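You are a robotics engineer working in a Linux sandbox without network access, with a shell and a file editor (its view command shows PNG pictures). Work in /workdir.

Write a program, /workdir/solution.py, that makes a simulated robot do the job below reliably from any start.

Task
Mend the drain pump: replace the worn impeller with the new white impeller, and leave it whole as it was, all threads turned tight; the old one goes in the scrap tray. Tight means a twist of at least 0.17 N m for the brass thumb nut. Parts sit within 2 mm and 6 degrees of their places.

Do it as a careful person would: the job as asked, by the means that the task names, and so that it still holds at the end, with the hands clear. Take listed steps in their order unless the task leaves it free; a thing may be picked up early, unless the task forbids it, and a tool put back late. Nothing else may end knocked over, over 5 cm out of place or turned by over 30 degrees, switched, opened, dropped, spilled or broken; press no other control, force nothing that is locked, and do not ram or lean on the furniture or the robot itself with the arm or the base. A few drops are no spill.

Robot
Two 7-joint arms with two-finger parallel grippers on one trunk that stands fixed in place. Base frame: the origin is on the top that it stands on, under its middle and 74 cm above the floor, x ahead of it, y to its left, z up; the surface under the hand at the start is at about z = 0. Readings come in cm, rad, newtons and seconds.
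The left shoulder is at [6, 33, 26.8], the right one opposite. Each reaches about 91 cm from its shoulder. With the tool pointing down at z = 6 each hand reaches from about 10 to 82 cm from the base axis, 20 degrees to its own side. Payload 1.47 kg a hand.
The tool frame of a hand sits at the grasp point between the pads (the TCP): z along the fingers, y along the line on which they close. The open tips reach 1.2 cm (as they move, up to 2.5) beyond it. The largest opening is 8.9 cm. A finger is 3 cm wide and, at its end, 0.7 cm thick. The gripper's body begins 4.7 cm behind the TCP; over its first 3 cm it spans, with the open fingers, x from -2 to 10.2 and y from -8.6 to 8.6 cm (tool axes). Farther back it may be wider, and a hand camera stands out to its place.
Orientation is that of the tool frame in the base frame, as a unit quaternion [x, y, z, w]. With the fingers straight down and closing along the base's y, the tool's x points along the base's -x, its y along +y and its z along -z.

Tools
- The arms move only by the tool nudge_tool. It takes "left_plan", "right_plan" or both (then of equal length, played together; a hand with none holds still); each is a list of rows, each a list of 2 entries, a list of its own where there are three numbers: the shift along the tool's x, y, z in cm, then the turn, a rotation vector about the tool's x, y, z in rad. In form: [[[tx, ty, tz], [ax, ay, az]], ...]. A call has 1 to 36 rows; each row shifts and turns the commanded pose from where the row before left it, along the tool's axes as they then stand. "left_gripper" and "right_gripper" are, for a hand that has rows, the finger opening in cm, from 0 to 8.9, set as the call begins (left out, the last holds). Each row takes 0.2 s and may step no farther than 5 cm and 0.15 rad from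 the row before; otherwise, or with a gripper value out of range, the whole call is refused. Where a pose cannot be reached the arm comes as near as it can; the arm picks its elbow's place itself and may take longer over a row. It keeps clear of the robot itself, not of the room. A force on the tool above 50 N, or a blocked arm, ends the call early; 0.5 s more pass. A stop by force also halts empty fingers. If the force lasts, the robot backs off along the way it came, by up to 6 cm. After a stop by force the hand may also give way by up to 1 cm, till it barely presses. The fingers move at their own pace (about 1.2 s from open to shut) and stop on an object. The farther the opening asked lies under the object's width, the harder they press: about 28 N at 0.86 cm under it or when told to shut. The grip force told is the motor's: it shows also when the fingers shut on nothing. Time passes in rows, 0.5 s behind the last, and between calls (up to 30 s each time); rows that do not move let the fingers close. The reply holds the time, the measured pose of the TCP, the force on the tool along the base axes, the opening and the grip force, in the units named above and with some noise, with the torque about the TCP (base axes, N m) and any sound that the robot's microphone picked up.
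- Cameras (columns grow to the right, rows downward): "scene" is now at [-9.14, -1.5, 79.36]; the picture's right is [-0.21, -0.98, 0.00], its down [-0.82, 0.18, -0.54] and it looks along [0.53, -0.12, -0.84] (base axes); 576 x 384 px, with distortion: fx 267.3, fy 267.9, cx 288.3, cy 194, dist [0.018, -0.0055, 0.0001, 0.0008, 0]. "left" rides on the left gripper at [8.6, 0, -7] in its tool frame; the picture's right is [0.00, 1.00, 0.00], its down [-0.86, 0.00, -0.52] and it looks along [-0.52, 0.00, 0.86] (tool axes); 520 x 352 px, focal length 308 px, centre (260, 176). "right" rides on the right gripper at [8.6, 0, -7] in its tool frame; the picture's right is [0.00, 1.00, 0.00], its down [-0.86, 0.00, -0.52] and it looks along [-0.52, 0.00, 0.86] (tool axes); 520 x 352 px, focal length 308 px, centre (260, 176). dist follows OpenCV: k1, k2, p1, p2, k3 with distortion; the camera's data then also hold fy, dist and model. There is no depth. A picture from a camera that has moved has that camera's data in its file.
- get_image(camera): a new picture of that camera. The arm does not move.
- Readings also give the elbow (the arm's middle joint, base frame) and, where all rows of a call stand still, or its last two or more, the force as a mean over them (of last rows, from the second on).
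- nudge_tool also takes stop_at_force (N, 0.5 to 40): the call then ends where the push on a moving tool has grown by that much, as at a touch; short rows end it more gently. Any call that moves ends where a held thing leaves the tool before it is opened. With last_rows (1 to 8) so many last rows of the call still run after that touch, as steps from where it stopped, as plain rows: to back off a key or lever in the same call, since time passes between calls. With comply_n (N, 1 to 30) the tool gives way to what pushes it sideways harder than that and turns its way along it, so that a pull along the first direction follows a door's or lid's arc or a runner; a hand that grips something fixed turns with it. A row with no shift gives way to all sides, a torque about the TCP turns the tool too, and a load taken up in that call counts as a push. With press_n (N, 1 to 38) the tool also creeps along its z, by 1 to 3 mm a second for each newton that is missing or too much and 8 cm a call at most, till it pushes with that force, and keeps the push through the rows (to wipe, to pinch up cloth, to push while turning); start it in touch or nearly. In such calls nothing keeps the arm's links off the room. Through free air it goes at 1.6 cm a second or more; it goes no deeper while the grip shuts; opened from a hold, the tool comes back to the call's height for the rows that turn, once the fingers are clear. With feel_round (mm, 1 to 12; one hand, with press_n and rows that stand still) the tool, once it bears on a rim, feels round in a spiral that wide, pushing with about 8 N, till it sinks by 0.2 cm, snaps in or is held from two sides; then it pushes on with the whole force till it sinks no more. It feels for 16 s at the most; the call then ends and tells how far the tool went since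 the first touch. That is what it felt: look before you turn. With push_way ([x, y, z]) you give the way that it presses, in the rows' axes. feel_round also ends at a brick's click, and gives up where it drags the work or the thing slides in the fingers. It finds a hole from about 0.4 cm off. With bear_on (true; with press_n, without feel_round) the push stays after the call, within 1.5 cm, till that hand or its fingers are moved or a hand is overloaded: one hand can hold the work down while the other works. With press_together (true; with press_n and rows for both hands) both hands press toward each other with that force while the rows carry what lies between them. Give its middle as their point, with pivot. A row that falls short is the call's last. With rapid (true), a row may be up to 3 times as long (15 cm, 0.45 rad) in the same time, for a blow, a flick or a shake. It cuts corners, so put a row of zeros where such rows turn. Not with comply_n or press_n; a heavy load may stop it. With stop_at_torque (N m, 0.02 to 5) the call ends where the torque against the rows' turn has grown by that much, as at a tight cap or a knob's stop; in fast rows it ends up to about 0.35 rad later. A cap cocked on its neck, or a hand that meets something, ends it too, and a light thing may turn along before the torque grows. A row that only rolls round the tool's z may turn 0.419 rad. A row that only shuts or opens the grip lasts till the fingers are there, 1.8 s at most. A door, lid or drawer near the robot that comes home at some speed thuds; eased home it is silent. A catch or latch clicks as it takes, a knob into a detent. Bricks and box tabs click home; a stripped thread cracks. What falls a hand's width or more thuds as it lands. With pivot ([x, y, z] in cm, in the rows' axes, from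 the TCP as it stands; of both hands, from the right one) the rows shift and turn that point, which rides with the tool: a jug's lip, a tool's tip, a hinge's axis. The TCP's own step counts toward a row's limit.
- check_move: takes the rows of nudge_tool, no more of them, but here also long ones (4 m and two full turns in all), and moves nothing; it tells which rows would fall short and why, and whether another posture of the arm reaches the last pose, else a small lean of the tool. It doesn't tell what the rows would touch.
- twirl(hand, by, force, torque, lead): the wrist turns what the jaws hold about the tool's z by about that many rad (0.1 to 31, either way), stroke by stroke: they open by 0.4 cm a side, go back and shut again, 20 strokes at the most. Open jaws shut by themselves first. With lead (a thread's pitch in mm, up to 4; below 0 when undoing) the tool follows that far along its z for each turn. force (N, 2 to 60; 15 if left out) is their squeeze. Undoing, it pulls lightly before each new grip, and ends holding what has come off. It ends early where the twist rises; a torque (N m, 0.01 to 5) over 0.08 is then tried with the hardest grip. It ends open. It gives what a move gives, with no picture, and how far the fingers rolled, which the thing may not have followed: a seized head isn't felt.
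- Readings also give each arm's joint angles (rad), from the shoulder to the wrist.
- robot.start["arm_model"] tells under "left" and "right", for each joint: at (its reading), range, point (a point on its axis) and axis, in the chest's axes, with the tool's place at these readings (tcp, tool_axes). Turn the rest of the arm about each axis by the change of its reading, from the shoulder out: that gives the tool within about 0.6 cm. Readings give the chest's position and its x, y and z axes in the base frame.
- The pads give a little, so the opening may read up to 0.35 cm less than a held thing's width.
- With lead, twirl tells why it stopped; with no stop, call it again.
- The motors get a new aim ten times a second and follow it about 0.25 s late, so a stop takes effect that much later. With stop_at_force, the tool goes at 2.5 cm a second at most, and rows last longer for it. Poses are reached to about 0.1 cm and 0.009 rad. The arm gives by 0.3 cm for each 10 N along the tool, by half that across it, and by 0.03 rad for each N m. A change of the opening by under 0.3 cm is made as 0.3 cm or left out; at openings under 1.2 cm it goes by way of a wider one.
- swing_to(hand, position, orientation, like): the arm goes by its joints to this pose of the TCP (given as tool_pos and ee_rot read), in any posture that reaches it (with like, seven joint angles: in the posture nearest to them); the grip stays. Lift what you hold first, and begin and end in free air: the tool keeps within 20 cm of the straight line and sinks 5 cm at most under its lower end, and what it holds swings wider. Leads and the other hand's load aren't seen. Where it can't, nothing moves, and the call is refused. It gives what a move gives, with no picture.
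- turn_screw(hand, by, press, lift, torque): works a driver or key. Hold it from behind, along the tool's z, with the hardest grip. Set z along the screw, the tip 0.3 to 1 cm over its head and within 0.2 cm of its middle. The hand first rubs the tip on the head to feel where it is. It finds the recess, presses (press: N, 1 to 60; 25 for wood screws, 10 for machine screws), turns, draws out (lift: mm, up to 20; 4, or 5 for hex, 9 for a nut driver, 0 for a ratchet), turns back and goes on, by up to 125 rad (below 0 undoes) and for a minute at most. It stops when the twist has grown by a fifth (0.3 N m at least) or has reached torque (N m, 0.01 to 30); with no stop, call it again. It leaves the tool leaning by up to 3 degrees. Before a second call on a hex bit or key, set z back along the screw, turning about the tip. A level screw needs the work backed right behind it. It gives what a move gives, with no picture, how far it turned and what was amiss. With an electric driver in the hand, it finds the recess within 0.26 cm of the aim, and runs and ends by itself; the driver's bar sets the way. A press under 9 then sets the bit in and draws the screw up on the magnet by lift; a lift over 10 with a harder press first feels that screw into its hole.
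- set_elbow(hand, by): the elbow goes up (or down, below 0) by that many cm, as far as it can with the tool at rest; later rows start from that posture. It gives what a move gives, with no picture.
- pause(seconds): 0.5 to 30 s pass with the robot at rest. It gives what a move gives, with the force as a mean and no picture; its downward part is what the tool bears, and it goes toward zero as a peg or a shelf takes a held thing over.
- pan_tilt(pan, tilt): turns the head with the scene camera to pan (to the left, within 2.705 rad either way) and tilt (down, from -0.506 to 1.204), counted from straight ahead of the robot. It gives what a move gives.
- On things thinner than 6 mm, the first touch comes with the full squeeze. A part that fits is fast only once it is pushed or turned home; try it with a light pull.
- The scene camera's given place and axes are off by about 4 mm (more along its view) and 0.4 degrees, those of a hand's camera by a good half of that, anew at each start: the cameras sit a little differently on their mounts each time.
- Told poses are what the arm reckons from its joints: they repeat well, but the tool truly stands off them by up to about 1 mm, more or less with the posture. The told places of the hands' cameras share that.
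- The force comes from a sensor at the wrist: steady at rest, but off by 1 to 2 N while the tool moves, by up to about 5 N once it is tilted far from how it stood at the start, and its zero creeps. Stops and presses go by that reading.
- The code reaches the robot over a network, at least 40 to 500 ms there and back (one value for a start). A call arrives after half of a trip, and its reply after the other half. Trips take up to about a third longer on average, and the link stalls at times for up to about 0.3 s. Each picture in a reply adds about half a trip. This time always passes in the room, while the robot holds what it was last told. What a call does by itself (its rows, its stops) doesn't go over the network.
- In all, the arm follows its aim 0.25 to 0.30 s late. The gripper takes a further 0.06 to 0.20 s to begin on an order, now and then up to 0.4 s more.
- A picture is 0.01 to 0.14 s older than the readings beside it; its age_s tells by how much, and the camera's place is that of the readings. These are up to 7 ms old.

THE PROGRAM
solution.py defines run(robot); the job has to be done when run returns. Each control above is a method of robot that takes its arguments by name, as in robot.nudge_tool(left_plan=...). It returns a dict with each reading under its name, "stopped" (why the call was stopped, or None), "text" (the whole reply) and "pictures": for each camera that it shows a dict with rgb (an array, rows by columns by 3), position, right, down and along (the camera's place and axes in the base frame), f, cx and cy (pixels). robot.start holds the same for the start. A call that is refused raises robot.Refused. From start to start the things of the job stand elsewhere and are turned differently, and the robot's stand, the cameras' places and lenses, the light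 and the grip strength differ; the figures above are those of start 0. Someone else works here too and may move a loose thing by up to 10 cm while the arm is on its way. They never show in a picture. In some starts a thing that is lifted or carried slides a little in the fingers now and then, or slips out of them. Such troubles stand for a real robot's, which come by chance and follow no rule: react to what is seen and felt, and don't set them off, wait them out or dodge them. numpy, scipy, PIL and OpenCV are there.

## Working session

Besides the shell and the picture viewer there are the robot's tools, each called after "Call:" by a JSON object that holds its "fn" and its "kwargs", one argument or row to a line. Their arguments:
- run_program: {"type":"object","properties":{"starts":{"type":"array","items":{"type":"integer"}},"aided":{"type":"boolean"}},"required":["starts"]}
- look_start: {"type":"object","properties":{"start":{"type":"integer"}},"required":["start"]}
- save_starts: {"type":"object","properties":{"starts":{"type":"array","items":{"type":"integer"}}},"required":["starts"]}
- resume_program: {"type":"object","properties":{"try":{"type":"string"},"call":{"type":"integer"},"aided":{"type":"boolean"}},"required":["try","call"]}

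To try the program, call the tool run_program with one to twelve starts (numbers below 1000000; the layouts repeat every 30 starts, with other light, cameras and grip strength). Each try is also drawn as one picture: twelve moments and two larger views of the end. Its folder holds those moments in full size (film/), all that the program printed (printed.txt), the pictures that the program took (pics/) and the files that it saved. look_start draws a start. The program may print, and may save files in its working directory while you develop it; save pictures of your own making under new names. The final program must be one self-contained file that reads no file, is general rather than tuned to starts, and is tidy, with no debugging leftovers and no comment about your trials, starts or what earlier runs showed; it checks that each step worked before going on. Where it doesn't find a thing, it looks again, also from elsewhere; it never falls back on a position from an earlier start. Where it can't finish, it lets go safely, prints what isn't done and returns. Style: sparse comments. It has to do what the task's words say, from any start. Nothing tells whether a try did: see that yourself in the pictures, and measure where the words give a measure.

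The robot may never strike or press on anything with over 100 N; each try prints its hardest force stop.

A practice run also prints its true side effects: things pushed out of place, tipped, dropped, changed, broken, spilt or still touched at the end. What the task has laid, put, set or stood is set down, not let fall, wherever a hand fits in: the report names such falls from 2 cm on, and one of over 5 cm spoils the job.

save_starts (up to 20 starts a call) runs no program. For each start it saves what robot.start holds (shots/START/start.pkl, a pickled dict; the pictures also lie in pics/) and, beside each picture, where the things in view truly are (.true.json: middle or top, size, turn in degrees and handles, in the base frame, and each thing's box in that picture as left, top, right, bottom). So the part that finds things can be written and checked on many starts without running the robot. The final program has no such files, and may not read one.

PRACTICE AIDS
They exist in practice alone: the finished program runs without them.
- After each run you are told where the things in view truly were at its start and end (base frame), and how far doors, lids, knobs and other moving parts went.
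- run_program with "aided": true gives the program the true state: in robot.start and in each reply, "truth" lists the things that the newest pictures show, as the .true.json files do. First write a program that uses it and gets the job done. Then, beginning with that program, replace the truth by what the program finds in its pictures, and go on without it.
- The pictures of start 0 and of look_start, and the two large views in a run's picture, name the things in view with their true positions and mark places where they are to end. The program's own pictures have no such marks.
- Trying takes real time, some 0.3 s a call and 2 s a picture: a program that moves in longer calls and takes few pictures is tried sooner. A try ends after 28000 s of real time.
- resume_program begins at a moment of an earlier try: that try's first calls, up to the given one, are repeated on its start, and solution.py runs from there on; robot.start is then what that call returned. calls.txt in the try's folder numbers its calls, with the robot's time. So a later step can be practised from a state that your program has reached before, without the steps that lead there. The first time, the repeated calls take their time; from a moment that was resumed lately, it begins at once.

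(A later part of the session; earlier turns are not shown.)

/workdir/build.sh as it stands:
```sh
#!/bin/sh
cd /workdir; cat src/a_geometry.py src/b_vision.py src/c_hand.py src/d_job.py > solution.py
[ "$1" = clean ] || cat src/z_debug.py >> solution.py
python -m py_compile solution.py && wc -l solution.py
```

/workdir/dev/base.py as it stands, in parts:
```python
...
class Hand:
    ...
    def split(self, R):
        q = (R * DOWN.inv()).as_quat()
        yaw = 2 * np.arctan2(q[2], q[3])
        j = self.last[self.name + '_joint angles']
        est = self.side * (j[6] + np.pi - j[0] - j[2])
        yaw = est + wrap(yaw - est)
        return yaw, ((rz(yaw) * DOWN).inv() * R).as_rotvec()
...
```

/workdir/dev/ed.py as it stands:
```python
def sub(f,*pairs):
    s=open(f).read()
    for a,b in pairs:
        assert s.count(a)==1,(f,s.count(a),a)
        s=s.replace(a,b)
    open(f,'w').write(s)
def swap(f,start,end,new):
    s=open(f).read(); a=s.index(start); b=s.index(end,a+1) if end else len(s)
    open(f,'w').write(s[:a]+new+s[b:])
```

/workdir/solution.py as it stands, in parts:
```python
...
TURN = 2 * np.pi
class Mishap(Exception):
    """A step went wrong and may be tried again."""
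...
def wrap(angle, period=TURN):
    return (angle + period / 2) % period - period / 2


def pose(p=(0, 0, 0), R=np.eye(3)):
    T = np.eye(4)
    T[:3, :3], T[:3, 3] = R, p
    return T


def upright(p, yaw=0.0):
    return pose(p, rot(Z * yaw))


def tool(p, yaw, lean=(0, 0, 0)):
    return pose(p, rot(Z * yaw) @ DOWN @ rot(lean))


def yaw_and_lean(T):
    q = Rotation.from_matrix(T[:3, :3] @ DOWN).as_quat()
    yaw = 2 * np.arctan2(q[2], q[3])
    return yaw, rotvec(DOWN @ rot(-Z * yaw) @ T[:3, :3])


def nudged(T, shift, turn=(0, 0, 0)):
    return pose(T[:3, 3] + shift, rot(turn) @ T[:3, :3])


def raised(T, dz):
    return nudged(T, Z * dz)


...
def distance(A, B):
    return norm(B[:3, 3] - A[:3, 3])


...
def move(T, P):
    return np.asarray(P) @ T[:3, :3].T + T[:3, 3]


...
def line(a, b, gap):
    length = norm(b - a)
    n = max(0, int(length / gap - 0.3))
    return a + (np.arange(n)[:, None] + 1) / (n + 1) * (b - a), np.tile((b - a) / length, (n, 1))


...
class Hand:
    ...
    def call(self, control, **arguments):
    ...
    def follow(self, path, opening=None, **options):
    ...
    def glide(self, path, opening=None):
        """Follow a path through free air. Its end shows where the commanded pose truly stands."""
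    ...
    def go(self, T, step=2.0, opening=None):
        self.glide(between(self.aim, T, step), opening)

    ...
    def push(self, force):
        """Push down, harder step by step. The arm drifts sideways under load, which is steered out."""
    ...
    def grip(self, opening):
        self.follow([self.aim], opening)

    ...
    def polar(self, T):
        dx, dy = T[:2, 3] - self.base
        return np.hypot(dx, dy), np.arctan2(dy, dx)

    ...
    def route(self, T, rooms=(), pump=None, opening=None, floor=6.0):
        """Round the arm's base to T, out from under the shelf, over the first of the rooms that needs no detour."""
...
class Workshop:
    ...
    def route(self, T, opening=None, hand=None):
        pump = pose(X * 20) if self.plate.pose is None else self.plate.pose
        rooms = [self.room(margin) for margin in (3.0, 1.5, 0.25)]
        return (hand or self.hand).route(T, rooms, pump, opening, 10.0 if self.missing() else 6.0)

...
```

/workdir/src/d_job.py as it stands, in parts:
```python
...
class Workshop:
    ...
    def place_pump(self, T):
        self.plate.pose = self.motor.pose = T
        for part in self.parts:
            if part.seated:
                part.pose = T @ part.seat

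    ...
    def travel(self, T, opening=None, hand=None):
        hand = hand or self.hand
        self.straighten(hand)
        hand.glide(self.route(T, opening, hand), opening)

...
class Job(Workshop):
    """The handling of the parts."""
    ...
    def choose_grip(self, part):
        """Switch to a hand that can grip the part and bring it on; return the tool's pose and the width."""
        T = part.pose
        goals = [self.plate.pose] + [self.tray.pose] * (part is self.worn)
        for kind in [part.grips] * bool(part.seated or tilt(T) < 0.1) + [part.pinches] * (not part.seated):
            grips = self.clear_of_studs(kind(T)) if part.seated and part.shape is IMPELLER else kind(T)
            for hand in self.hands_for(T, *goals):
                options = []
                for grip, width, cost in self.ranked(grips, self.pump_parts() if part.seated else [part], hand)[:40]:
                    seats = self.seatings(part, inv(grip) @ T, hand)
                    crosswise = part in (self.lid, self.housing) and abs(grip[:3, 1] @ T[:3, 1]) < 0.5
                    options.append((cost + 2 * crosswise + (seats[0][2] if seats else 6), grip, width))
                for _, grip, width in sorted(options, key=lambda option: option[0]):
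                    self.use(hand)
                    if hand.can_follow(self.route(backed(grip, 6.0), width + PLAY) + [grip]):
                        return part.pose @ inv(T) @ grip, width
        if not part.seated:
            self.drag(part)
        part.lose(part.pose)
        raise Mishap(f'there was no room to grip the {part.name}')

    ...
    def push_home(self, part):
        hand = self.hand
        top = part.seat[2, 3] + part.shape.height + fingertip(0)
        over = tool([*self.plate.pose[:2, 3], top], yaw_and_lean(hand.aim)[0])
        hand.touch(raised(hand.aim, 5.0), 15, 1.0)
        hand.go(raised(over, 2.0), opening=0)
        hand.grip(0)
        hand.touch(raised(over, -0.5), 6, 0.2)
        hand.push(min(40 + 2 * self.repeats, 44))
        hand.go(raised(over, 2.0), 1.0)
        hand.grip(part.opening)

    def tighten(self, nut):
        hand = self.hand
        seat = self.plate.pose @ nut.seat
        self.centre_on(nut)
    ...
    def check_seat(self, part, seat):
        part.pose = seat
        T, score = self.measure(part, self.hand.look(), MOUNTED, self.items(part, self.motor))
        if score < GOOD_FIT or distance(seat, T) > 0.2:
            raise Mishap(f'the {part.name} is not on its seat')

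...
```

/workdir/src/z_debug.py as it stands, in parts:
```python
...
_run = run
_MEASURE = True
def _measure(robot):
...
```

```bash
cd /workdir && cat > /tmp/e.py <<'EOF'
import sys; sys.path.insert(0, 'dev')
from ed import sub
sub('src/d_job.py',
 ("""        hand.push(min(40 + 2 * self.repeats, 44))
        hand.go(raised(over, 2.0), 1.0)
        hand.grip(part.opening)
""", """        hand.push(min(40 + 2 * self.repeats, 44))
        gap = hand.pose[2, 3] - top
        hand.go(raised(over, 2.0), 1.0)
        hand.grip(part.opening)
        if gap > 0.18:
            raise Mishap(f'the {part.name} does not go home')
"""),
 ("distance(seat, T) > 0.2:", "distance(seat, T) > 0.3:"),
 ("""        T = part.pose
        goals =""", """        T = self.plate.pose @ part.seat if part.seated else part.pose
        goals ="""))
sub('src/z_debug.py', ("_MEASURE = True", "_MEASURE = False"))
EOF
python /tmp/e.py && ./build.sh clean && cat > dev/torque.py <<'EOF'

def run(robot):
    robot.start = dict(robot.start, pictures={c: robot.get_image(camera=c)['pictures'][c] for c in ('left', 'right')})
    job = Job(robot); hand = job.hand = job.hands[1]; job.place_pump(upright((36.8, -5.0, 0)))
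    job.new.pose = job.worn.pose; job.leaflet.pose = upright((61.6, -0.8, 0), 0.2)
    def read():
        r = robot.pause(seconds=0.5); hand.read(r); return r['right_torque'][2]
    def yaw(seat):
        t = [t for t in robot.get_image(camera='right')['truth'] if 'thumb' in t['name'] and 'centre' in t and abs(t['centre'][1] - seat[1, 3]) < 1]
        return t[0]['yaw'] if t else None
    for nut, way in zip(job.nuts, WAYS):
        seat = job.plate.pose @ nut.seat
        T = tool(move(seat, Z * nut.reach), hand.polar(seat)[1] + hand.side * np.pi)
        job.travel(raised(T, 5), nut.opening); hand.go(T, 1.0)
        free = [read() for _ in range(6)]; zero = np.mean(free); print(nut.name, 'way', way, 'free', free, 'yaw', yaw(seat))
        hand.grip(0); y0 = yaw_and_lean(hand.pose)[0]
        print(' gripped', [round(read() - zero, 2) for _ in range(6)], yaw(seat))
        for k in range(14):
            hand.follow([nudged(hand.aim, 0 * Z, Z * way * (0.015 if k < 8 else 0.06))]); s = [round(float(read() - zero), 2) for _ in range(3)]
            print(f' {wrap(yaw_and_lean(hand.pose)[0] - y0):.3f}', s, yaw(seat))
        hand.grip(nut.opening); hand.go(raised(hand.aim, 6))
EOF
(cat solution.py; echo "WAYS = (1, -1)"; cat dev/torque.py) > /tmp/s.py && cp solution.py old/clean_048.py && cp /tmp/s.py solution.py; tail -1 runs/046_start103/calls.txt
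```

```text
1606 solution.py
309 1136.4 s nudge_tool
```

Call:
{"fn": "resume_program", "kwargs": {
  "try": "046_start103",
  "call": 309,
  "aided": true
}}

```text
start 103: the program ran to its end; ended at 1301 s after 181 calls; force stops 0; side effects: none; picture: runs/048_start103/film.png
truly, at the start (base frame, cm): white impeller middle [25.5, 8.4, 1.2], turned 21.0 degrees; pump housing middle [35.3, -5.0, 9.4], turned -90.0 degrees; inlet lid middle [36.8, -5.0, 13.6], turned -90.0 degrees; brass thumb nut middle [36.8, 0.4, 13.5], turned -90.0 degrees; brass thumb nut middle [36.8, -10.4, 13.5], turned -90.0 degrees; scrap tray inside top [36.5, -37.0, 0.3], turned -109.0 degrees; leaflet middle [61.6, -0.8, 13.3], turned -79.0 degrees; scrap tray middle [36.5, -37.0, 1.4], turned -109.0 degrees
truly, at the end (base frame, cm): pump housing middle [35.4, -5.0, 9.4], turned -90.0 degrees; inlet lid middle [36.8, -5.1, 13.6], turned -90.0 degrees; brass thumb nut middle [36.8, 0.4, 13.6], turned -91.0 degrees; brass thumb nut middle [36.8, -10.4, 13.6], turned -96.0 degrees; worn impeller middle [37.0, -36.8, 1.6], turned -155.0 degrees; scrap tray inside top [36.5, -37.0, 0.3], turned -109.0 degrees; leaflet middle [61.6, -0.8, 13.3], turned -79.0 degrees; scrap tray middle [36.5, -37.0, 1.4], turned -109.0 degrees
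first thumb nut way 1 free [0.02, 0.02, 0.02, 0.02, 0.02, 0.02] yaw -93.0
 gripped [np.float64(-0.02), np.float64(-0.17), np.float64(-0.14), np.float64(0.03), np.float64(0.0), np.float64(-0.14)] -93.0
 0.015 [-0.21, 0.01, -0.22] -93.0
 0.029 [-0.06, 0.01, -0.19] -93.0
 0.042 [-0.04, -0.23, 0.02] -92.0
 0.057 [-0.21, 0.03, 0.06] -92.0
 0.074 [0.03, -0.09, -0.2] -92.0
 0.090 [-0.23, -0.19, -0.2] -92.0
 0.106 [-0.04, -0.18, -0.17] -91.0
 0.122 [-0.05, 0.03, 0.08] -91.0
 0.181 [-0.18, 0.01, -0.15] -91.0
 0.245 [-0.03, 0.15, 0.09] -91.0
 0.301 [0.11, 0.01, 0.18] -91.0
 0.363 [0.13, 0.11, 0.04] -91.0
 0.422 [0.1, 0.07, 0.15] -91.0
 0.482 [-0.26, -0.12, -0.02] -91.0
second thumb nut way -1 free [0.01, 0.01, 0.02, 0.02, 0.02, 0.02] yaw -95.0
 gripped [np.float64(0.07), np.float64(-0.03), np.float64(0.21), np.float64(0.18), np.float64(-0.02), np.float64(0.25)] -95.0
 -0.011 [0.25, 0.0, 0.2] -95.0
 -0.021 [0.24, 0.02, 0.03] -95.0
 -0.040 [0.21, 0.26, 0.05] -96.0
 -0.052 [0.28, 0.19, 0.03] -96.0
 -0.069 [0.27, 0.25, 0.11] -96.0
 -0.084 [0.18, 0.25, 0.17] -96.0
 -0.101 [0.28, 0.17, 0.22] -96.0
 -0.115 [0.27, 0.12, 0.13] -96.0
 -0.177 [0.23, 0.02, 0.18] -96.0
 -0.242 [-0.02, 0.15, -0.01] -96.0
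 -0.299 [0.13, 0.1, -0.2] -96.0
 -0.362 [-0.13, -0.21, -0.23] -96.0
 -0.422 [0.04, -0.25, -0.01] -96.0
 -0.480 [0.22, 0.18, 0.18] -96.0
```

```bash
cd /workdir && cat > dev/torque2.py <<'EOF'

def run(robot):
    robot.start = dict(robot.start, pictures={c: robot.get_image(camera=c)['pictures'][c] for c in ('left', 'right')})
    job = Job(robot); hand = job.hand = job.hands[1]; job.place_pump(upright((36.8, -5.0, 0)))
    job.new.pose = job.worn.pose; job.leaflet.pose = upright((61.6, -0.8, 0), 0.2)
    def read():
        r = robot.pause(seconds=0.5); hand.read(r); return r['right_torque'][2]
    def yaw(seat):
        t = [t for t in robot.get_image(camera='right')['truth'] if 'thumb' in t['name'] and 'centre' in t and abs(t['centre'][1] - seat[1, 3]) < 1]
        return t[0]['yaw'] if t else None
    for nut in job.nuts:
        seat = job.plate.pose @ nut.seat
        T = tool(move(seat, Z * nut.reach), hand.polar(seat)[1] + hand.side * np.pi)
        job.travel(raised(T, 5), nut.opening); hand.go(T, 1.0)
        print(nut.name, 'left by the program at', yaw(seat))
        print(hand.call('twirl', hand=hand.name, by=-3.0, force=25, lead=-1), 'loosened to', yaw(seat))
        hand.grip(nut.opening); hand.glide(hand.route(tool(move(seat, Z * nut.reach), hand.polar(seat)[1] + hand.side * np.pi + 2.0)))
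        zero = np.mean([read() for _ in range(2)])
        hand.grip(0); y0 = yaw_and_lean(hand.pose)[0]; out = []
        for k in range(26):
            hand.follow([nudged(hand.aim, 0 * Z, -Z * 0.075 * i) for i in (1, 2)]); s = [round(float(read() - zero), 2) for _ in range(2)]
            out.append(f'{np.degrees((y0 - yaw_and_lean(hand.pose)[0]) % TURN):.0f}:{s}:{yaw(seat):.0f}')
        print(' '.join(out))
        hand.grip(nut.opening); hand.go(raised(hand.aim, 6))
EOF
cat old/clean_048.py dev/torque2.py > solution.py
```

```text
(no output)
```

Call:
{"fn": "resume_program", "kwargs": {
  "try": "046_start103",
  "call": 309,
  "aided": true
}}

```text
start 103: the program ran to its end; ended at 1395 s after 235 calls; force stops 0; side effects: none; picture: runs/049_start103/film.png
truly, at the start (base frame, cm): white impeller middle [25.5, 8.4, 1.2], turned 21.0 degrees; pump housing middle [35.3, -5.0, 9.4], turned -90.0 degrees; inlet lid middle [36.8, -5.0, 13.6], turned -90.0 degrees; brass thumb nut middle [36.8, 0.4, 13.5], turned -90.0 degrees; brass thumb nut middle [36.8, -10.4, 13.5], turned -90.0 degrees; scrap tray inside top [36.5, -37.0, 0.3], turned -109.0 degrees; leaflet middle [61.6, -0.8, 13.3], turned -79.0 degrees; scrap tray middle [36.5, -37.0, 1.4], turned -109.0 degrees
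truly, at the end (base frame, cm): pump housing middle [35.4, -5.0, 9.4], turned -90.0 degrees; inlet lid middle [36.8, -5.1, 13.6], turned -90.0 degrees; brass thumb nut middle [36.8, 0.4, 13.6], turned -90.0 degrees; brass thumb nut middle [36.8, -10.4, 13.6], turned -95.0 degrees; worn impeller middle [37.0, -36.8, 1.6], turned -155.0 degrees; scrap tray inside top [36.5, -37.0, 0.3], turned -109.0 degrees; leaflet middle [61.6, -0.8, 13.3], turned -79.0 degrees; scrap tray middle [36.5, -37.0, 1.4], turned -109.0 degrees
first thumb nut left by the program at -93.0
 loosened to 21.0
9:[-0.01, -0.02]:12 17:[-0.02, -0.02]:4 26:[-0.03, -0.02]:-4 34:[-0.03, -0.03]:-13 43:[-0.01, -0.01]:-22 51:[-0.03, -0.01]:-30 60:[-0.02, -0.02]:-38 69:[-0.01, -0.01]:-46 78:[0.01, -0.02]:-55 86:[0.0, -0.03]:-63 94:[0.0, 0.01]:-72 103:[-0.02, -0.11]:-79 112:[-0.07, -0.06]:-84 120:[-0.01, -0.01]:-90 129:[0.07, 0.11]:-90 138:[-0.02, 0.03]:-90 146:[-0.01, 0.07]:-90 155:[0.21, 0.06]:-90 163:[0.01, 0.12]:-90 172:[-0.13, -0.15]:-90 180:[0.14, 0.07]:-90 189:[0.1, -0.01]:-90 198:[0.09, 0.06]:-90 207:[0.16, 0.06]:-90 215:[0.14, 0.13]:-90 224:[0.06, 0.07]:-90
second thumb nut left by the program at -95.0
 loosened to 71.0
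8:[-0.02, -0.01]:63 17:[-0.03, -0.03]:55 26:[-0.02, -0.02]:47 34:[-0.01, 0.01]:38 43:[-0.02, -0.02]:30 52:[-0.01, -0.02]:21 60:[-0.03, -0.01]:12 69:[-0.02, 0.0]:4 77:[-0.01, -0.02]:-5 86:[-0.01, 0.0]:-13 94:[-0.02, 0.02]:-21 103:[-0.01, -0.01]:-30 112:[0.0, 0.0]:-38 120:[-0.01, -0.01]:-47 129:[-0.02, -0.02]:-56 137:[0.0, -0.02]:-64 146:[0.0, -0.01]:-73 155:[0.06, -0.03]:-81 163:[-0.07, 0.05]:-88 172:[0.25, 0.25]:-92 180:[0.18, 0.05]:-95 189:[0.08, 0.15]:-95 198:[-0.08, -0.04]:-95 206:[0.26, 0.2]:-95 215:[0.15, 0.04]:-95 223:[0.01, -0.03]:-95
```

```bash
cd /workdir && cp old/clean_048.py solution.py && python - <<'EOF'
import glob, re, numpy as np
END = {110:(36,29),111:(-116,-50),112:(-47,-94),113:(89,83),114:(25,103),115:(58,56),116:(3,-21),117:(-114,-36),118:(-77,93),119:(-58,159)}
w = lambda a: int((a + 180) % 360 - 180)
for f in sorted(glob.glob('runs/04[67]_*/trace.txt')):
    L = open(f).read().split('\n'); out = []; run = f.split('/')[1]; s = int(run.split('start')[1])
    for i, l in enumerate(L):
        if l.startswith('== tighten'):
            k = next(k for k in range(i, len(L)) if L[k].startswith(('   now', '!!')))
            if L[k].startswith('!!'): continue
            y0 = eval(re.search(r'\[.*?\]', L[k]).group())[1]
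            def yaw(line):
                T = eval(line[line.index('[(['):]); return min(T, key=lambda t: abs(t[0][1] - y0) + abs(t[0][2] - 13.6))[1]
            a = yaw([x for x in L[i:k] if 'recognised' in x][-1]); b = yaw(L[k])
            rows = [(re.search(r'stopped in row (\d+)', x) or [0, '-'])[1] for x in L[i:k] if 'stop_at_torque' in x]
            g = re.search(r' g([\d.]+)', [x for x in L[i:k] if 'stop_at_torque' in x][-1])[1]
            e = f' probe{w(END[s]["second" in l] - b):+d}' if run[:3] == '047' else ''
            out.append(f'stroke{w(b - a):+d} rows {",".join(rows)} g{g}{e}')
    print(run, ' | '.join(out))
EOF
```

```text
046_start102 stroke-1 rows 11 g28.2 | stroke+0 rows 5 g27.9
046_start103 stroke+0 rows 4 g27.7 | stroke-4 rows -,18 g27.5
046_start104 stroke+0 rows 3 g28.2 | stroke+0 rows 2 g28.1
046_start105 stroke+0 rows 11 g28.3 | stroke+0 rows 4 g28.1
046_start106 stroke+0 rows 11 g28.0 | stroke+0 rows 9 g27.6
046_start107 stroke+0 rows 7 g28.2 | stroke+0 rows 4 g27.5
046_start108 stroke+0 rows 4 g28.5 | stroke+0 rows 9 g28.0
046_start109 stroke-1 rows -,3 g27.7 | stroke+0 rows 14 g28.2
046_start90 stroke+0 rows 11 g28.2 | stroke+0 rows 7 g27.9
046_start92 stroke+0 rows 4 g28.0 | stroke+0 rows 10 g27.6
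046_start93 stroke+0 rows 6 g27.4 | stroke+0 rows 3 g28.0
046_start95 stroke+0 rows 3 g27.7 | stroke+0 rows 11 g27.9
047_start110 stroke+0 rows 3 g27.7 probe+14 | stroke+0 rows 3 g27.6 probe+16
047_start111 stroke+0 rows 3 g27.9 probe+3 | stroke+0 rows 8 g27.7 probe+0
047_start112 stroke+0 rows 11 g28.1 probe+2 | stroke-1 rows -,17 g27.4 probe+7
047_start113 stroke+0 rows 2 g27.4 probe+12 | stroke-1 rows 16 g28.0 probe+5
047_start114 stroke-1 rows -,11 g27.9 probe+2 | stroke-1 rows -,2 g27.1 probe+9
047_start115 stroke+0 rows 11 g28.2 probe+1 | stroke+0 rows 5 g28.0 probe+2
047_start116 stroke-1 rows -,2 g27.9 probe+5 | stroke+0 rows 9 g27.8 probe+1
047_start117 stroke+0 rows 3 g27.8 probe+14 | stroke+0 rows -,10 g27.5 probe+0
047_start118 stroke+0 rows 11 g28.0 probe+2 | stroke+0 rows 3 g28.1 probe+15
047_start119 stroke+0 rows 3 g28.1 probe+3 | stroke+0 rows 10 g27.5 probe+1
```

```bash
cd /workdir && ls runs | tail -5 && wc -l solution.py && cmp solution.py old/clean_048.py && echo same
```

```text
047_start117
047_start118
047_start119
048_start103
049_start103
1606 solution.py
same
```

Call:
{"fn": "run_program", "kwargs": {
  "starts": [120,121,122,123,124,125,126,127,128,129,130,131]
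}}

```text
start 120: the program ran to its end; ended at 1201 s after 283 calls; force stops 0; side effects: none; picture: runs/050_start120/film.png
truly, at the start (base frame, cm): white impeller middle [52.2, 5.6, 1.2], turned 81.0 degrees; pump housing middle [35.3, -10.0, 9.4], turned -90.0 degrees; inlet lid middle [36.8, -10.0, 13.6], turned -90.0 degrees; brass thumb nut middle [36.8, -4.6, 13.5], turned -90.0 degrees; brass thumb nut middle [36.8, -15.4, 13.5], turned -90.0 degrees; scrap tray inside top [32.1, -39.8, 0.3], turned -91.0 degrees
truly, at the end (base frame, cm): white impeller middle [36.8, -10.0, 7.9], turned 90.0 degrees; pump housing middle [35.4, -9.9, 9.4], turned -90.0 degrees; inlet lid middle [36.8, -9.9, 13.6], turned -90.0 degrees; brass thumb nut middle [36.8, -4.6, 13.6], turned 141.0 degrees; brass thumb nut middle [36.8, -15.4, 13.6], turned 137.0 degrees; worn impeller middle [32.5, -39.5, 1.6], turned -135.0 degrees; scrap tray inside top [32.1, -39.8, 0.3], turned -91.0 degrees

start 121: the program ran to its end; ended at 1102 s after 291 calls; force stops 0; side effects: none; picture: runs/050_start121/film.png
truly, at the start (base frame, cm): white impeller middle [23.6, 12.8, 1.2], turned 99.0 degrees; pump housing middle [35.3, -5.0, 9.4], turned -90.0 degrees; inlet lid middle [36.8, -5.0, 13.6], turned -90.0 degrees; brass thumb nut middle [36.8, 0.4, 13.5], turned -90.0 degrees; brass thumb nut middle [36.8, -10.4, 13.5], turned -90.0 degrees; scrap tray inside top [35.7, -38.3, 0.3], turned -57.0 degrees; leaflet middle [66.6, 6.5, 13.3], turned -89.0 degrees; scrap tray middle [35.7, -38.3, 1.4], turned -57.0 degrees
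truly, at the end (base frame, cm): white impeller middle [36.8, -5.0, 7.9], turned 90.0 degrees; pump housing middle [35.4, -4.9, 9.4], turned -90.0 degrees; inlet lid middle [36.9, -5.0, 13.6], turned -90.0 degrees; brass thumb nut middle [36.8, 0.4, 13.6], turned 87.0 degrees; brass thumb nut middle [36.8, -10.4, 13.6], turned -98.0 degrees; worn impeller middle [35.9, -38.1, 1.6], turned -149.0 degrees; scrap tray inside top [35.7, -38.3, 0.3], turned -57.0 degrees

start 122: the program ran to its end; ended at 1199 s after 309 calls; force stops 0; side effects: none; picture: runs/050_start122/film.png
truly, at the start (base frame, cm): white impeller middle [22.6, 33.6, 1.2], turned 84.0 degrees; pump housing middle [30.3, -10.0, 9.4], turned -90.0 degrees; inlet lid middle [31.8, -10.0, 13.6], turned -90.0 degrees; brass thumb nut middle [31.8, -4.6, 13.5], turned -90.0 degrees; brass thumb nut middle [31.8, -15.4, 13.5], turned -90.0 degrees; scrap tray inside top [26.3, -41.7, 0.3], turned -70.0 degrees; leaflet middle [53.0, -0.5, 13.3], turned -86.0 degrees; scrap tray middle [26.3, -41.7, 1.4], turned -70.0 degrees
truly, at the end (base frame, cm): pump housing middle [30.4, -10.0, 9.4], turned -90.0 degrees; inlet lid middle [31.8, -10.0, 13.6], turned -90.0 degrees; brass thumb nut middle [31.8, -4.6, 13.6], turned -104.0 degrees; brass thumb nut middle [31.8, -15.4, 13.6], turned -105.0 degrees; worn impeller middle [26.5, -41.7, 1.6], turned 110.0 degrees; scrap tray inside top [26.3, -41.7, 0.3], turned -70.0 degrees; scrap tray middle [26.3, -41.7, 1.4], turned -70.0 degrees

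start 123: the program ran to its end; ended at 1246 s after 316 calls; force stops 0; side effects: none; picture: runs/050_start123/film.png
truly, at the start (base frame, cm): white impeller middle [31.9, 24.1, 1.2], turned 70.0 degrees; pump housing middle [35.3, 5.0, 9.4], turned -90.0 degrees; inlet lid middle [36.8, 5.0, 13.6], turned -90.0 degrees; brass thumb nut middle [36.8, 10.4, 13.5], turned -90.0 degrees; brass thumb nut middle [36.8, -0.4, 13.5], turned -90.0 degrees; scrap tray inside top [26.2, -21.4, 0.3], turned -120.0 degrees; scrap tray middle [26.2, -21.4, 1.4], turned -120.0 degrees; leaflet middle [60.3, 14.8, 13.3], turned -107.0 degrees
truly, at the end (base frame, cm): pump housing middle [35.4, 5.0, 9.4], turned -90.0 degrees; inlet lid middle [36.8, 5.0, 13.6], turned -90.0 degrees; brass thumb nut middle [36.8, 10.4, 13.6], turned -113.0 degrees; brass thumb nut middle [36.8, -0.4, 13.6], turned 73.0 degrees; worn impeller middle [26.1, -21.2, 1.6], turned -120.0 degrees; scrap tray inside top [26.2, -21.4, 0.3], turned -120.0 degrees
Trying again: the worn impeller slipped out of the fingers.

start 124: the program ran to its end; ended at 1043 s after 277 calls; force stops 0; side effects: none; picture: runs/050_start124/film.png
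truly, at the start (base frame, cm): white impeller middle [30.7, 17.6, 1.2], turned 127.0 degrees; pump housing middle [30.3, 5.0, 9.4], turned -90.0 degrees; inlet lid middle [31.8, 5.0, 13.6], turned -90.0 degrees; brass thumb nut middle [31.8, 10.4, 13.5], turned -90.0 degrees; brass thumb nut middle [31.8, -0.4, 13.5], turned -90.0 degrees; scrap tray inside top [34.1, -25.3, 0.3], turned -112.0 degrees; scrap tray middle [34.1, -25.3, 1.4], turned -112.0 degrees
truly, at the end (base frame, cm): white impeller middle [31.8, 5.0, 7.9], turned -90.0 degrees; pump housing middle [30.4, 5.0, 9.4], turned -90.0 degrees; inlet lid middle [31.9, 5.1, 13.6], turned -90.0 degrees; brass thumb nut middle [31.8, 10.4, 13.6], turned 82.0 degrees; brass thumb nut middle [31.8, -0.4, 13.6], turned -36.0 degrees; worn impeller middle [34.1, -25.0, 1.6], turned -112.0 degrees; scrap tray inside top [34.1, -25.3, 0.3], turned -112.0 degrees

start 125: the program ran to its end; ended at 1159 s after 288 calls; force stops 0; side effects: none; picture: runs/050_start125/film.png
truly, at the start (base frame, cm): white impeller middle [24.7, -4.1, 1.2], turned -154.0 degrees; pump housing middle [35.3, 0.0, 9.4], turned -90.0 degrees; inlet lid middle [36.8, 0.0, 13.6], turned -90.0 degrees; brass thumb nut middle [36.8, 5.4, 13.5], turned -90.0 degrees; brass thumb nut middle [36.8, -5.4, 13.5], turned -90.0 degrees; scrap tray inside top [37.0, -31.3, 0.3], turned -78.0 degrees; leaflet middle [58.8, 1.8, 13.3], turned -105.0 degrees; scrap tray middle [37.0, -31.3, 1.4], turned -78.0 degrees
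truly, at the end (base frame, cm): pump housing middle [35.4, 0.1, 9.4], turned -90.0 degrees; inlet lid middle [36.8, 0.0, 13.6], turned -90.0 degrees; brass thumb nut middle [36.8, 5.4, 13.6], turned 115.0 degrees; brass thumb nut middle [36.8, -5.4, 13.6], turned -2.0 degrees; worn impeller middle [37.2, -31.0, 1.6], turned -123.0 degrees; scrap tray inside top [37.0, -31.3, 0.3], turned -78.0 degrees

start 126: the program ran to its end; ended at 1192 s after 330 calls; force stops 0; side effects: none; picture: runs/050_start126/film.png
truly, at the start (base frame, cm): white impeller middle [25.5, 17.6, 1.2], turned 148.0 degrees; pump housing middle [25.3, -5.0, 9.4], turned -90.0 degrees; inlet lid middle [26.8, -5.0, 13.6], turned -90.0 degrees; brass thumb nut middle [26.8, 0.4, 13.5], turned -90.0 degrees; brass thumb nut middle [26.8, -10.4, 13.5], turned -90.0 degrees; scrap tray inside top [34.2, -32.9, 0.3], turned -73.0 degrees; leaflet middle [52.5, 0.5, 13.3], turned -78.0 degrees; scrap tray middle [34.2, -32.9, 1.4], turned -73.0 degrees
truly, at the end (base frame, cm): pump housing middle [25.3, -5.0, 9.4], turned -90.0 degrees; inlet lid middle [26.8, -5.1, 13.6], turned -90.0 degrees; brass thumb nut middle [26.8, 0.4, 13.6], turned 95.0 degrees; brass thumb nut middle [26.8, -10.4, 13.6], turned -82.0 degrees; worn impeller middle [34.4, -32.7, 1.6], turned -165.0 degrees; scrap tray inside top [34.2, -32.9, 0.3], turned -73.0 degrees
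Trying again: the housing slipped out of the fingers.

start 127: the program ran to its end; ended at 1136 s after 295 calls; force stops 0; side effects: none; picture: runs/050_start127/film.png
truly, at the start (base frame, cm): white impeller middle [41.1, -4.3, 1.2], turned -165.0 degrees; pump housing middle [30.3, -5.0, 9.4], turned -90.0 degrees; inlet lid middle [31.8, -5.0, 13.6], turned -90.0 degrees; brass thumb nut middle [31.8, 0.4, 13.5], turned -90.0 degrees; brass thumb nut middle [31.8, -10.4, 13.5], turned -90.0 degrees; scrap tray inside top [27.9, -26.9, 0.3], turned -76.0 degrees; scrap tray middle [27.9, -26.9, 1.4], turned -76.0 degrees; leaflet middle [62.0, -18.7, 13.3], turned -94.0 degrees
truly, at the end (base frame, cm): pump housing middle [30.4, -5.1, 9.4], turned -90.0 degrees; inlet lid middle [31.9, -5.0, 13.6], turned -90.0 degrees; brass thumb nut middle [31.8, 0.4, 13.6], turned -139.0 degrees; brass thumb nut middle [31.8, -10.4, 13.6], turned 117.0 degrees; worn impeller middle [30.7, -26.2, 1.6], turned -167.0 degrees; scrap tray inside top [27.9, -26.9, 0.3], turned -76.0 degrees

start 128: the program ran to its end; ended at 1414 s after 401 calls; force stops 0; side effects: none; picture: runs/050_start128/film.png
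truly, at the start (base frame, cm): white impeller middle [36.5, 28.8, 1.2], turned -18.0 degrees; pump housing middle [35.3, 0.0, 9.4], turned -90.0 degrees; inlet lid middle [36.8, 0.0, 13.6], turned -90.0 degrees; brass thumb nut middle [36.8, 5.4, 13.5], turned -90.0 degrees; brass thumb nut middle [36.8, -5.4, 13.5], turned -90.0 degrees; scrap tray inside top [26.7, -25.0, 0.3], turned -69.0 degrees; scrap tray middle [26.7, -25.0, 1.4], turned -69.0 degrees; leaflet middle [62.2, 0.0, 13.3], turned -77.0 degrees
truly, at the end (base frame, cm): pump housing middle [35.3, 0.1, 9.4], turned -90.0 degrees; inlet lid middle [36.8, 0.1, 13.6], turned -90.0 degrees; brass thumb nut middle [36.8, 5.4, 13.6], turned -80.0 degrees; brass thumb nut middle [36.8, -5.4, 13.6], turned 83.0 degrees; worn impeller middle [26.9, -24.5, 1.6], turned -115.0 degrees; scrap tray inside top [26.7, -25.0, 0.3], turned -69.0 degrees
Trying again: the second thumb nut slipped out of the fingers.
Trying again: the second thumb nut may not stand upright yet.
Trying again: the second thumb nut may not stand upright yet.

start 129: the program ran to its end; ended at 1209 s after 312 calls; force stops 0; side effects: none; picture: runs/050_start129/film.png
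truly, at the start (base frame, cm): white impeller middle [30.9, 15.8, 1.2], turned -106.0 degrees; pump housing middle [35.3, 0.0, 9.4], turned -90.0 degrees; inlet lid middle [36.8, 0.0, 13.6], turned -90.0 degrees; brass thumb nut middle [36.8, 5.4, 13.5], turned -90.0 degrees; brass thumb nut middle [36.8, -5.4, 13.5], turned -90.0 degrees; scrap tray inside top [30.0, -33.1, 0.3], turned -100.0 degrees; leaflet middle [56.4, 1.3, 13.3], turned -76.0 degrees
truly, at the end (base frame, cm): pump housing middle [35.4, -0.1, 9.4], turned -90.0 degrees; inlet lid middle [36.9, 0.0, 13.6], turned -90.0 degrees; brass thumb nut middle [36.8, 5.4, 13.6], turned 98.0 degrees; brass thumb nut middle [36.8, -5.4, 13.6], turned -113.0 degrees; worn impeller middle [30.4, -32.8, 1.6], turned -145.0 degrees; scrap tray inside top [30.0, -33.1, 0.3], turned -100.0 degrees
Trying again: the housing is not where it was.

start 130: the program ran to its end; ended at 1247 s after 288 calls; force stops 0; side effects: none; picture: runs/050_start130/film.png
truly, at the start (base frame, cm): white impeller middle [27.3, 13.8, 1.2], turned 155.0 degrees; pump housing middle [35.3, 5.0, 9.4], turned -90.0 degrees; inlet lid middle [36.8, 5.0, 13.6], turned -90.0 degrees; brass thumb nut middle [36.8, 10.4, 13.5], turned -90.0 degrees; brass thumb nut middle [36.8, -0.4, 13.5], turned -90.0 degrees; scrap tray inside top [26.7, -25.4, 0.3], turned -82.0 degrees; leaflet middle [63.4, -1.3, 13.3], turned -103.0 degrees; scrap tray middle [26.7, -25.4, 1.4], turned -82.0 degrees
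truly, at the end (base frame, cm): pump housing middle [35.4, 5.1, 9.4], turned -90.0 degrees; inlet lid middle [36.8, 5.1, 13.6], turned -90.0 degrees; brass thumb nut middle [36.8, 10.4, 13.6], turned 65.0 degrees; brass thumb nut middle [36.8, -0.4, 13.6], turned -113.0 degrees; worn impeller middle [27.0, -25.0, 1.6], turned -128.0 degrees; scrap tray inside top [26.7, -25.4, 0.3], turned -82.0 degrees

start 131: the program ran to its end; ended at 1171 s after 276 calls; force stops 0; side effects: none; picture: runs/050_start131/film.png
truly, at the start (base frame, cm): white impeller middle [32.5, 10.2, 1.2], turned -28.0 degrees; pump housing middle [35.3, -5.0, 9.4], turned -90.0 degrees; inlet lid middle [36.8, -5.0, 13.6], turned -90.0 degrees; brass thumb nut middle [36.8, 0.4, 13.5], turned -90.0 degrees; brass thumb nut middle [36.8, -10.4, 13.5], turned -90.0 degrees; scrap tray inside top [39.4, -42.7, 0.3], turned -56.0 degrees; leaflet middle [64.2, -1.2, 13.3], turned -82.0 degrees
truly, at the end (base frame, cm): white impeller middle [36.8, -5.0, 7.9], turned 0.0 degrees; pump housing middle [35.4, -5.0, 9.4], turned -90.0 degrees; inlet lid middle [36.9, -4.9, 13.6], turned -90.0 degrees; brass thumb nut middle [36.8, 0.4, 13.6], turned 132.0 degrees; brass thumb nut middle [36.8, -10.4, 13.6], turned 135.0 degrees; worn impeller middle [39.7, -42.5, 1.6], turned -146.0 degrees; scrap tray inside top [39.4, -42.7, 0.3], turned -56.0 degrees
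```

```bash
cd /workdir && for s in $(seq 120 131); do echo "== $s"; cat runs/050_start$s/printed.txt; done; ls runs/050_start127 runs/050_start127/film
```

```text
== 120
== 121
== 122
== 123
Trying again: the worn impeller slipped out of the fingers.
== 124
== 125
== 126
Trying again: the housing slipped out of the fingers.
== 127
== 128
Trying again: the second thumb nut slipped out of the fingers.
Trying again: the second thumb nut may not stand upright yet.
Trying again: the second thumb nut may not stand upright yet.
== 129
Trying again: the housing is not where it was.
== 130
== 131
runs/050_start127:
calls.txt
film
film.png
pics
printed.txt
solution.py

runs/050_start127/film:
00_0s.png
01_13s.png
02_39s.png
03_48s.png
04_70s.png
05_271s.png
06_448s.png
07_567s.png
08_665s.png
09_740s.png
10_942s.png
11_1136s.png
```

View /workdir/runs/050_start127/film.png

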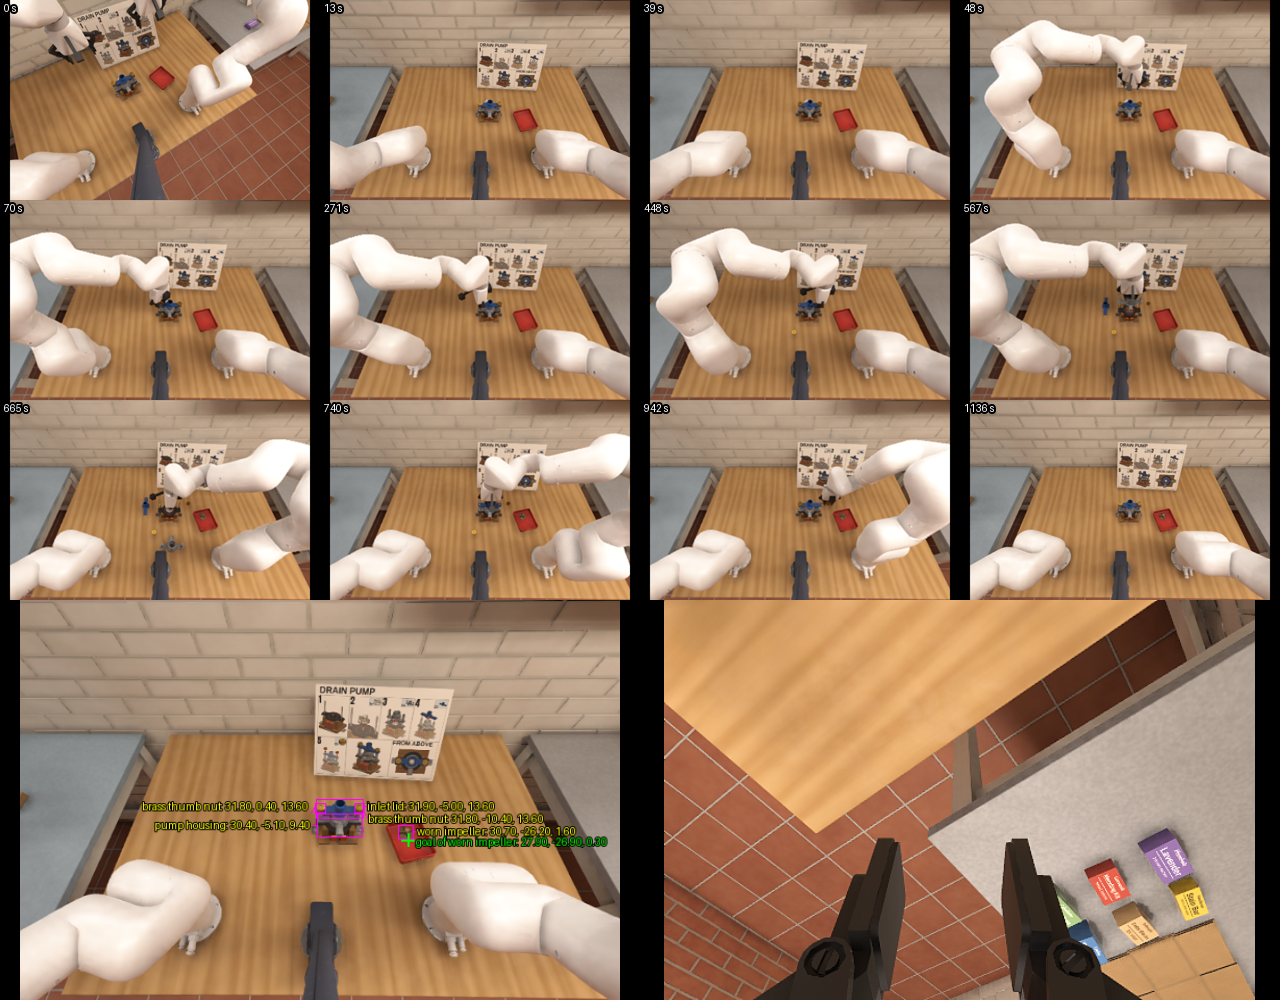

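```bash
cd /workdir && grep -n "tray" src/b_vision.py src/d_job.py | head -60
```

```text
src/d_job.py:35:        self.tray, self.leaflet = Thing('scrap tray', TRAY, 'red'), Thing('leaflet', LEAFLET, ' '.join(COLOURS))
src/d_job.py:37:        self.things = [*self.parts, self.plate, self.motor, self.tray, self.leaflet]
src/d_job.py:181:        self.tray.pose = self.tray_in(view)
src/d_job.py:228:    def tray_in(self, view):
src/d_job.py:229:        trays = match_blobs(view, TRAY, view.mask('red'), view.unhidden(self.items(self.tray)), least=0.62)
src/d_job.py:230:        return next((T for _, T in trays if self.table.sample(self.bench, T[:3, 3])), None)
src/d_job.py:232:    def find_tray(self):
src/d_job.py:233:        for views in self.searches(self.tray):
src/d_job.py:235:                self.tray.pose = self.tray_in(view)
src/d_job.py:236:                if self.tray.pose is not None:
src/d_job.py:238:        raise Mishap('the scrap tray was not found')
src/d_job.py:348:        steps.append(('put the worn impeller in the scrap tray', lambda: self.transfer(self.worn, self.scrap)))
src/d_job.py:379:            if part is self.worn and self.tray.pose is None:
src/d_job.py:380:                self.find_tray()
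src/d_job.py:393:        goals = [self.plate.pose] + [self.tray.pose] * (part is self.worn)
src/d_job.py:598:    def tray_spots(self, part):
src/d_job.py:599:        """Grips that put the load in the tray; a lean helps where the tray stands close to the arm's base."""
src/d_job.py:600:        hand, tray = self.hand, self.tray.pose
src/d_job.py:601:        across = rot(Z * hand.polar(tray)[1]) @ Y
src/d_job.py:602:        return [(nudged(tray @ upright((x, y, TRAY_FLOOR + part.radius * lean), yaw), 0 * Z, across * lean)
src/d_job.py:609:            tray = self.tray.pose
src/d_job.py:610:            if tray is None or slant(hand.held) > 0.35:
src/d_job.py:612:            options = self.ranked(self.tray_spots(part), [], hand)
src/d_job.py:618:            self.tray.pose = self.tray_in(self.check_hold())
src/d_job.py:619:            if self.tray.pose is None:
src/d_job.py:620:                self.tray.lose(tray)
src/d_job.py:621:            elif distance(tray, self.tray.pose) < 1.0:
src/d_job.py:622:                return self.set_down(part, nudged(T, difference(tray, self.tray.pose)[0]), TRAY_FLOOR)
src/d_job.py:624:        raise Mishap(f'the {part.name} could not be brought to the tray')
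```

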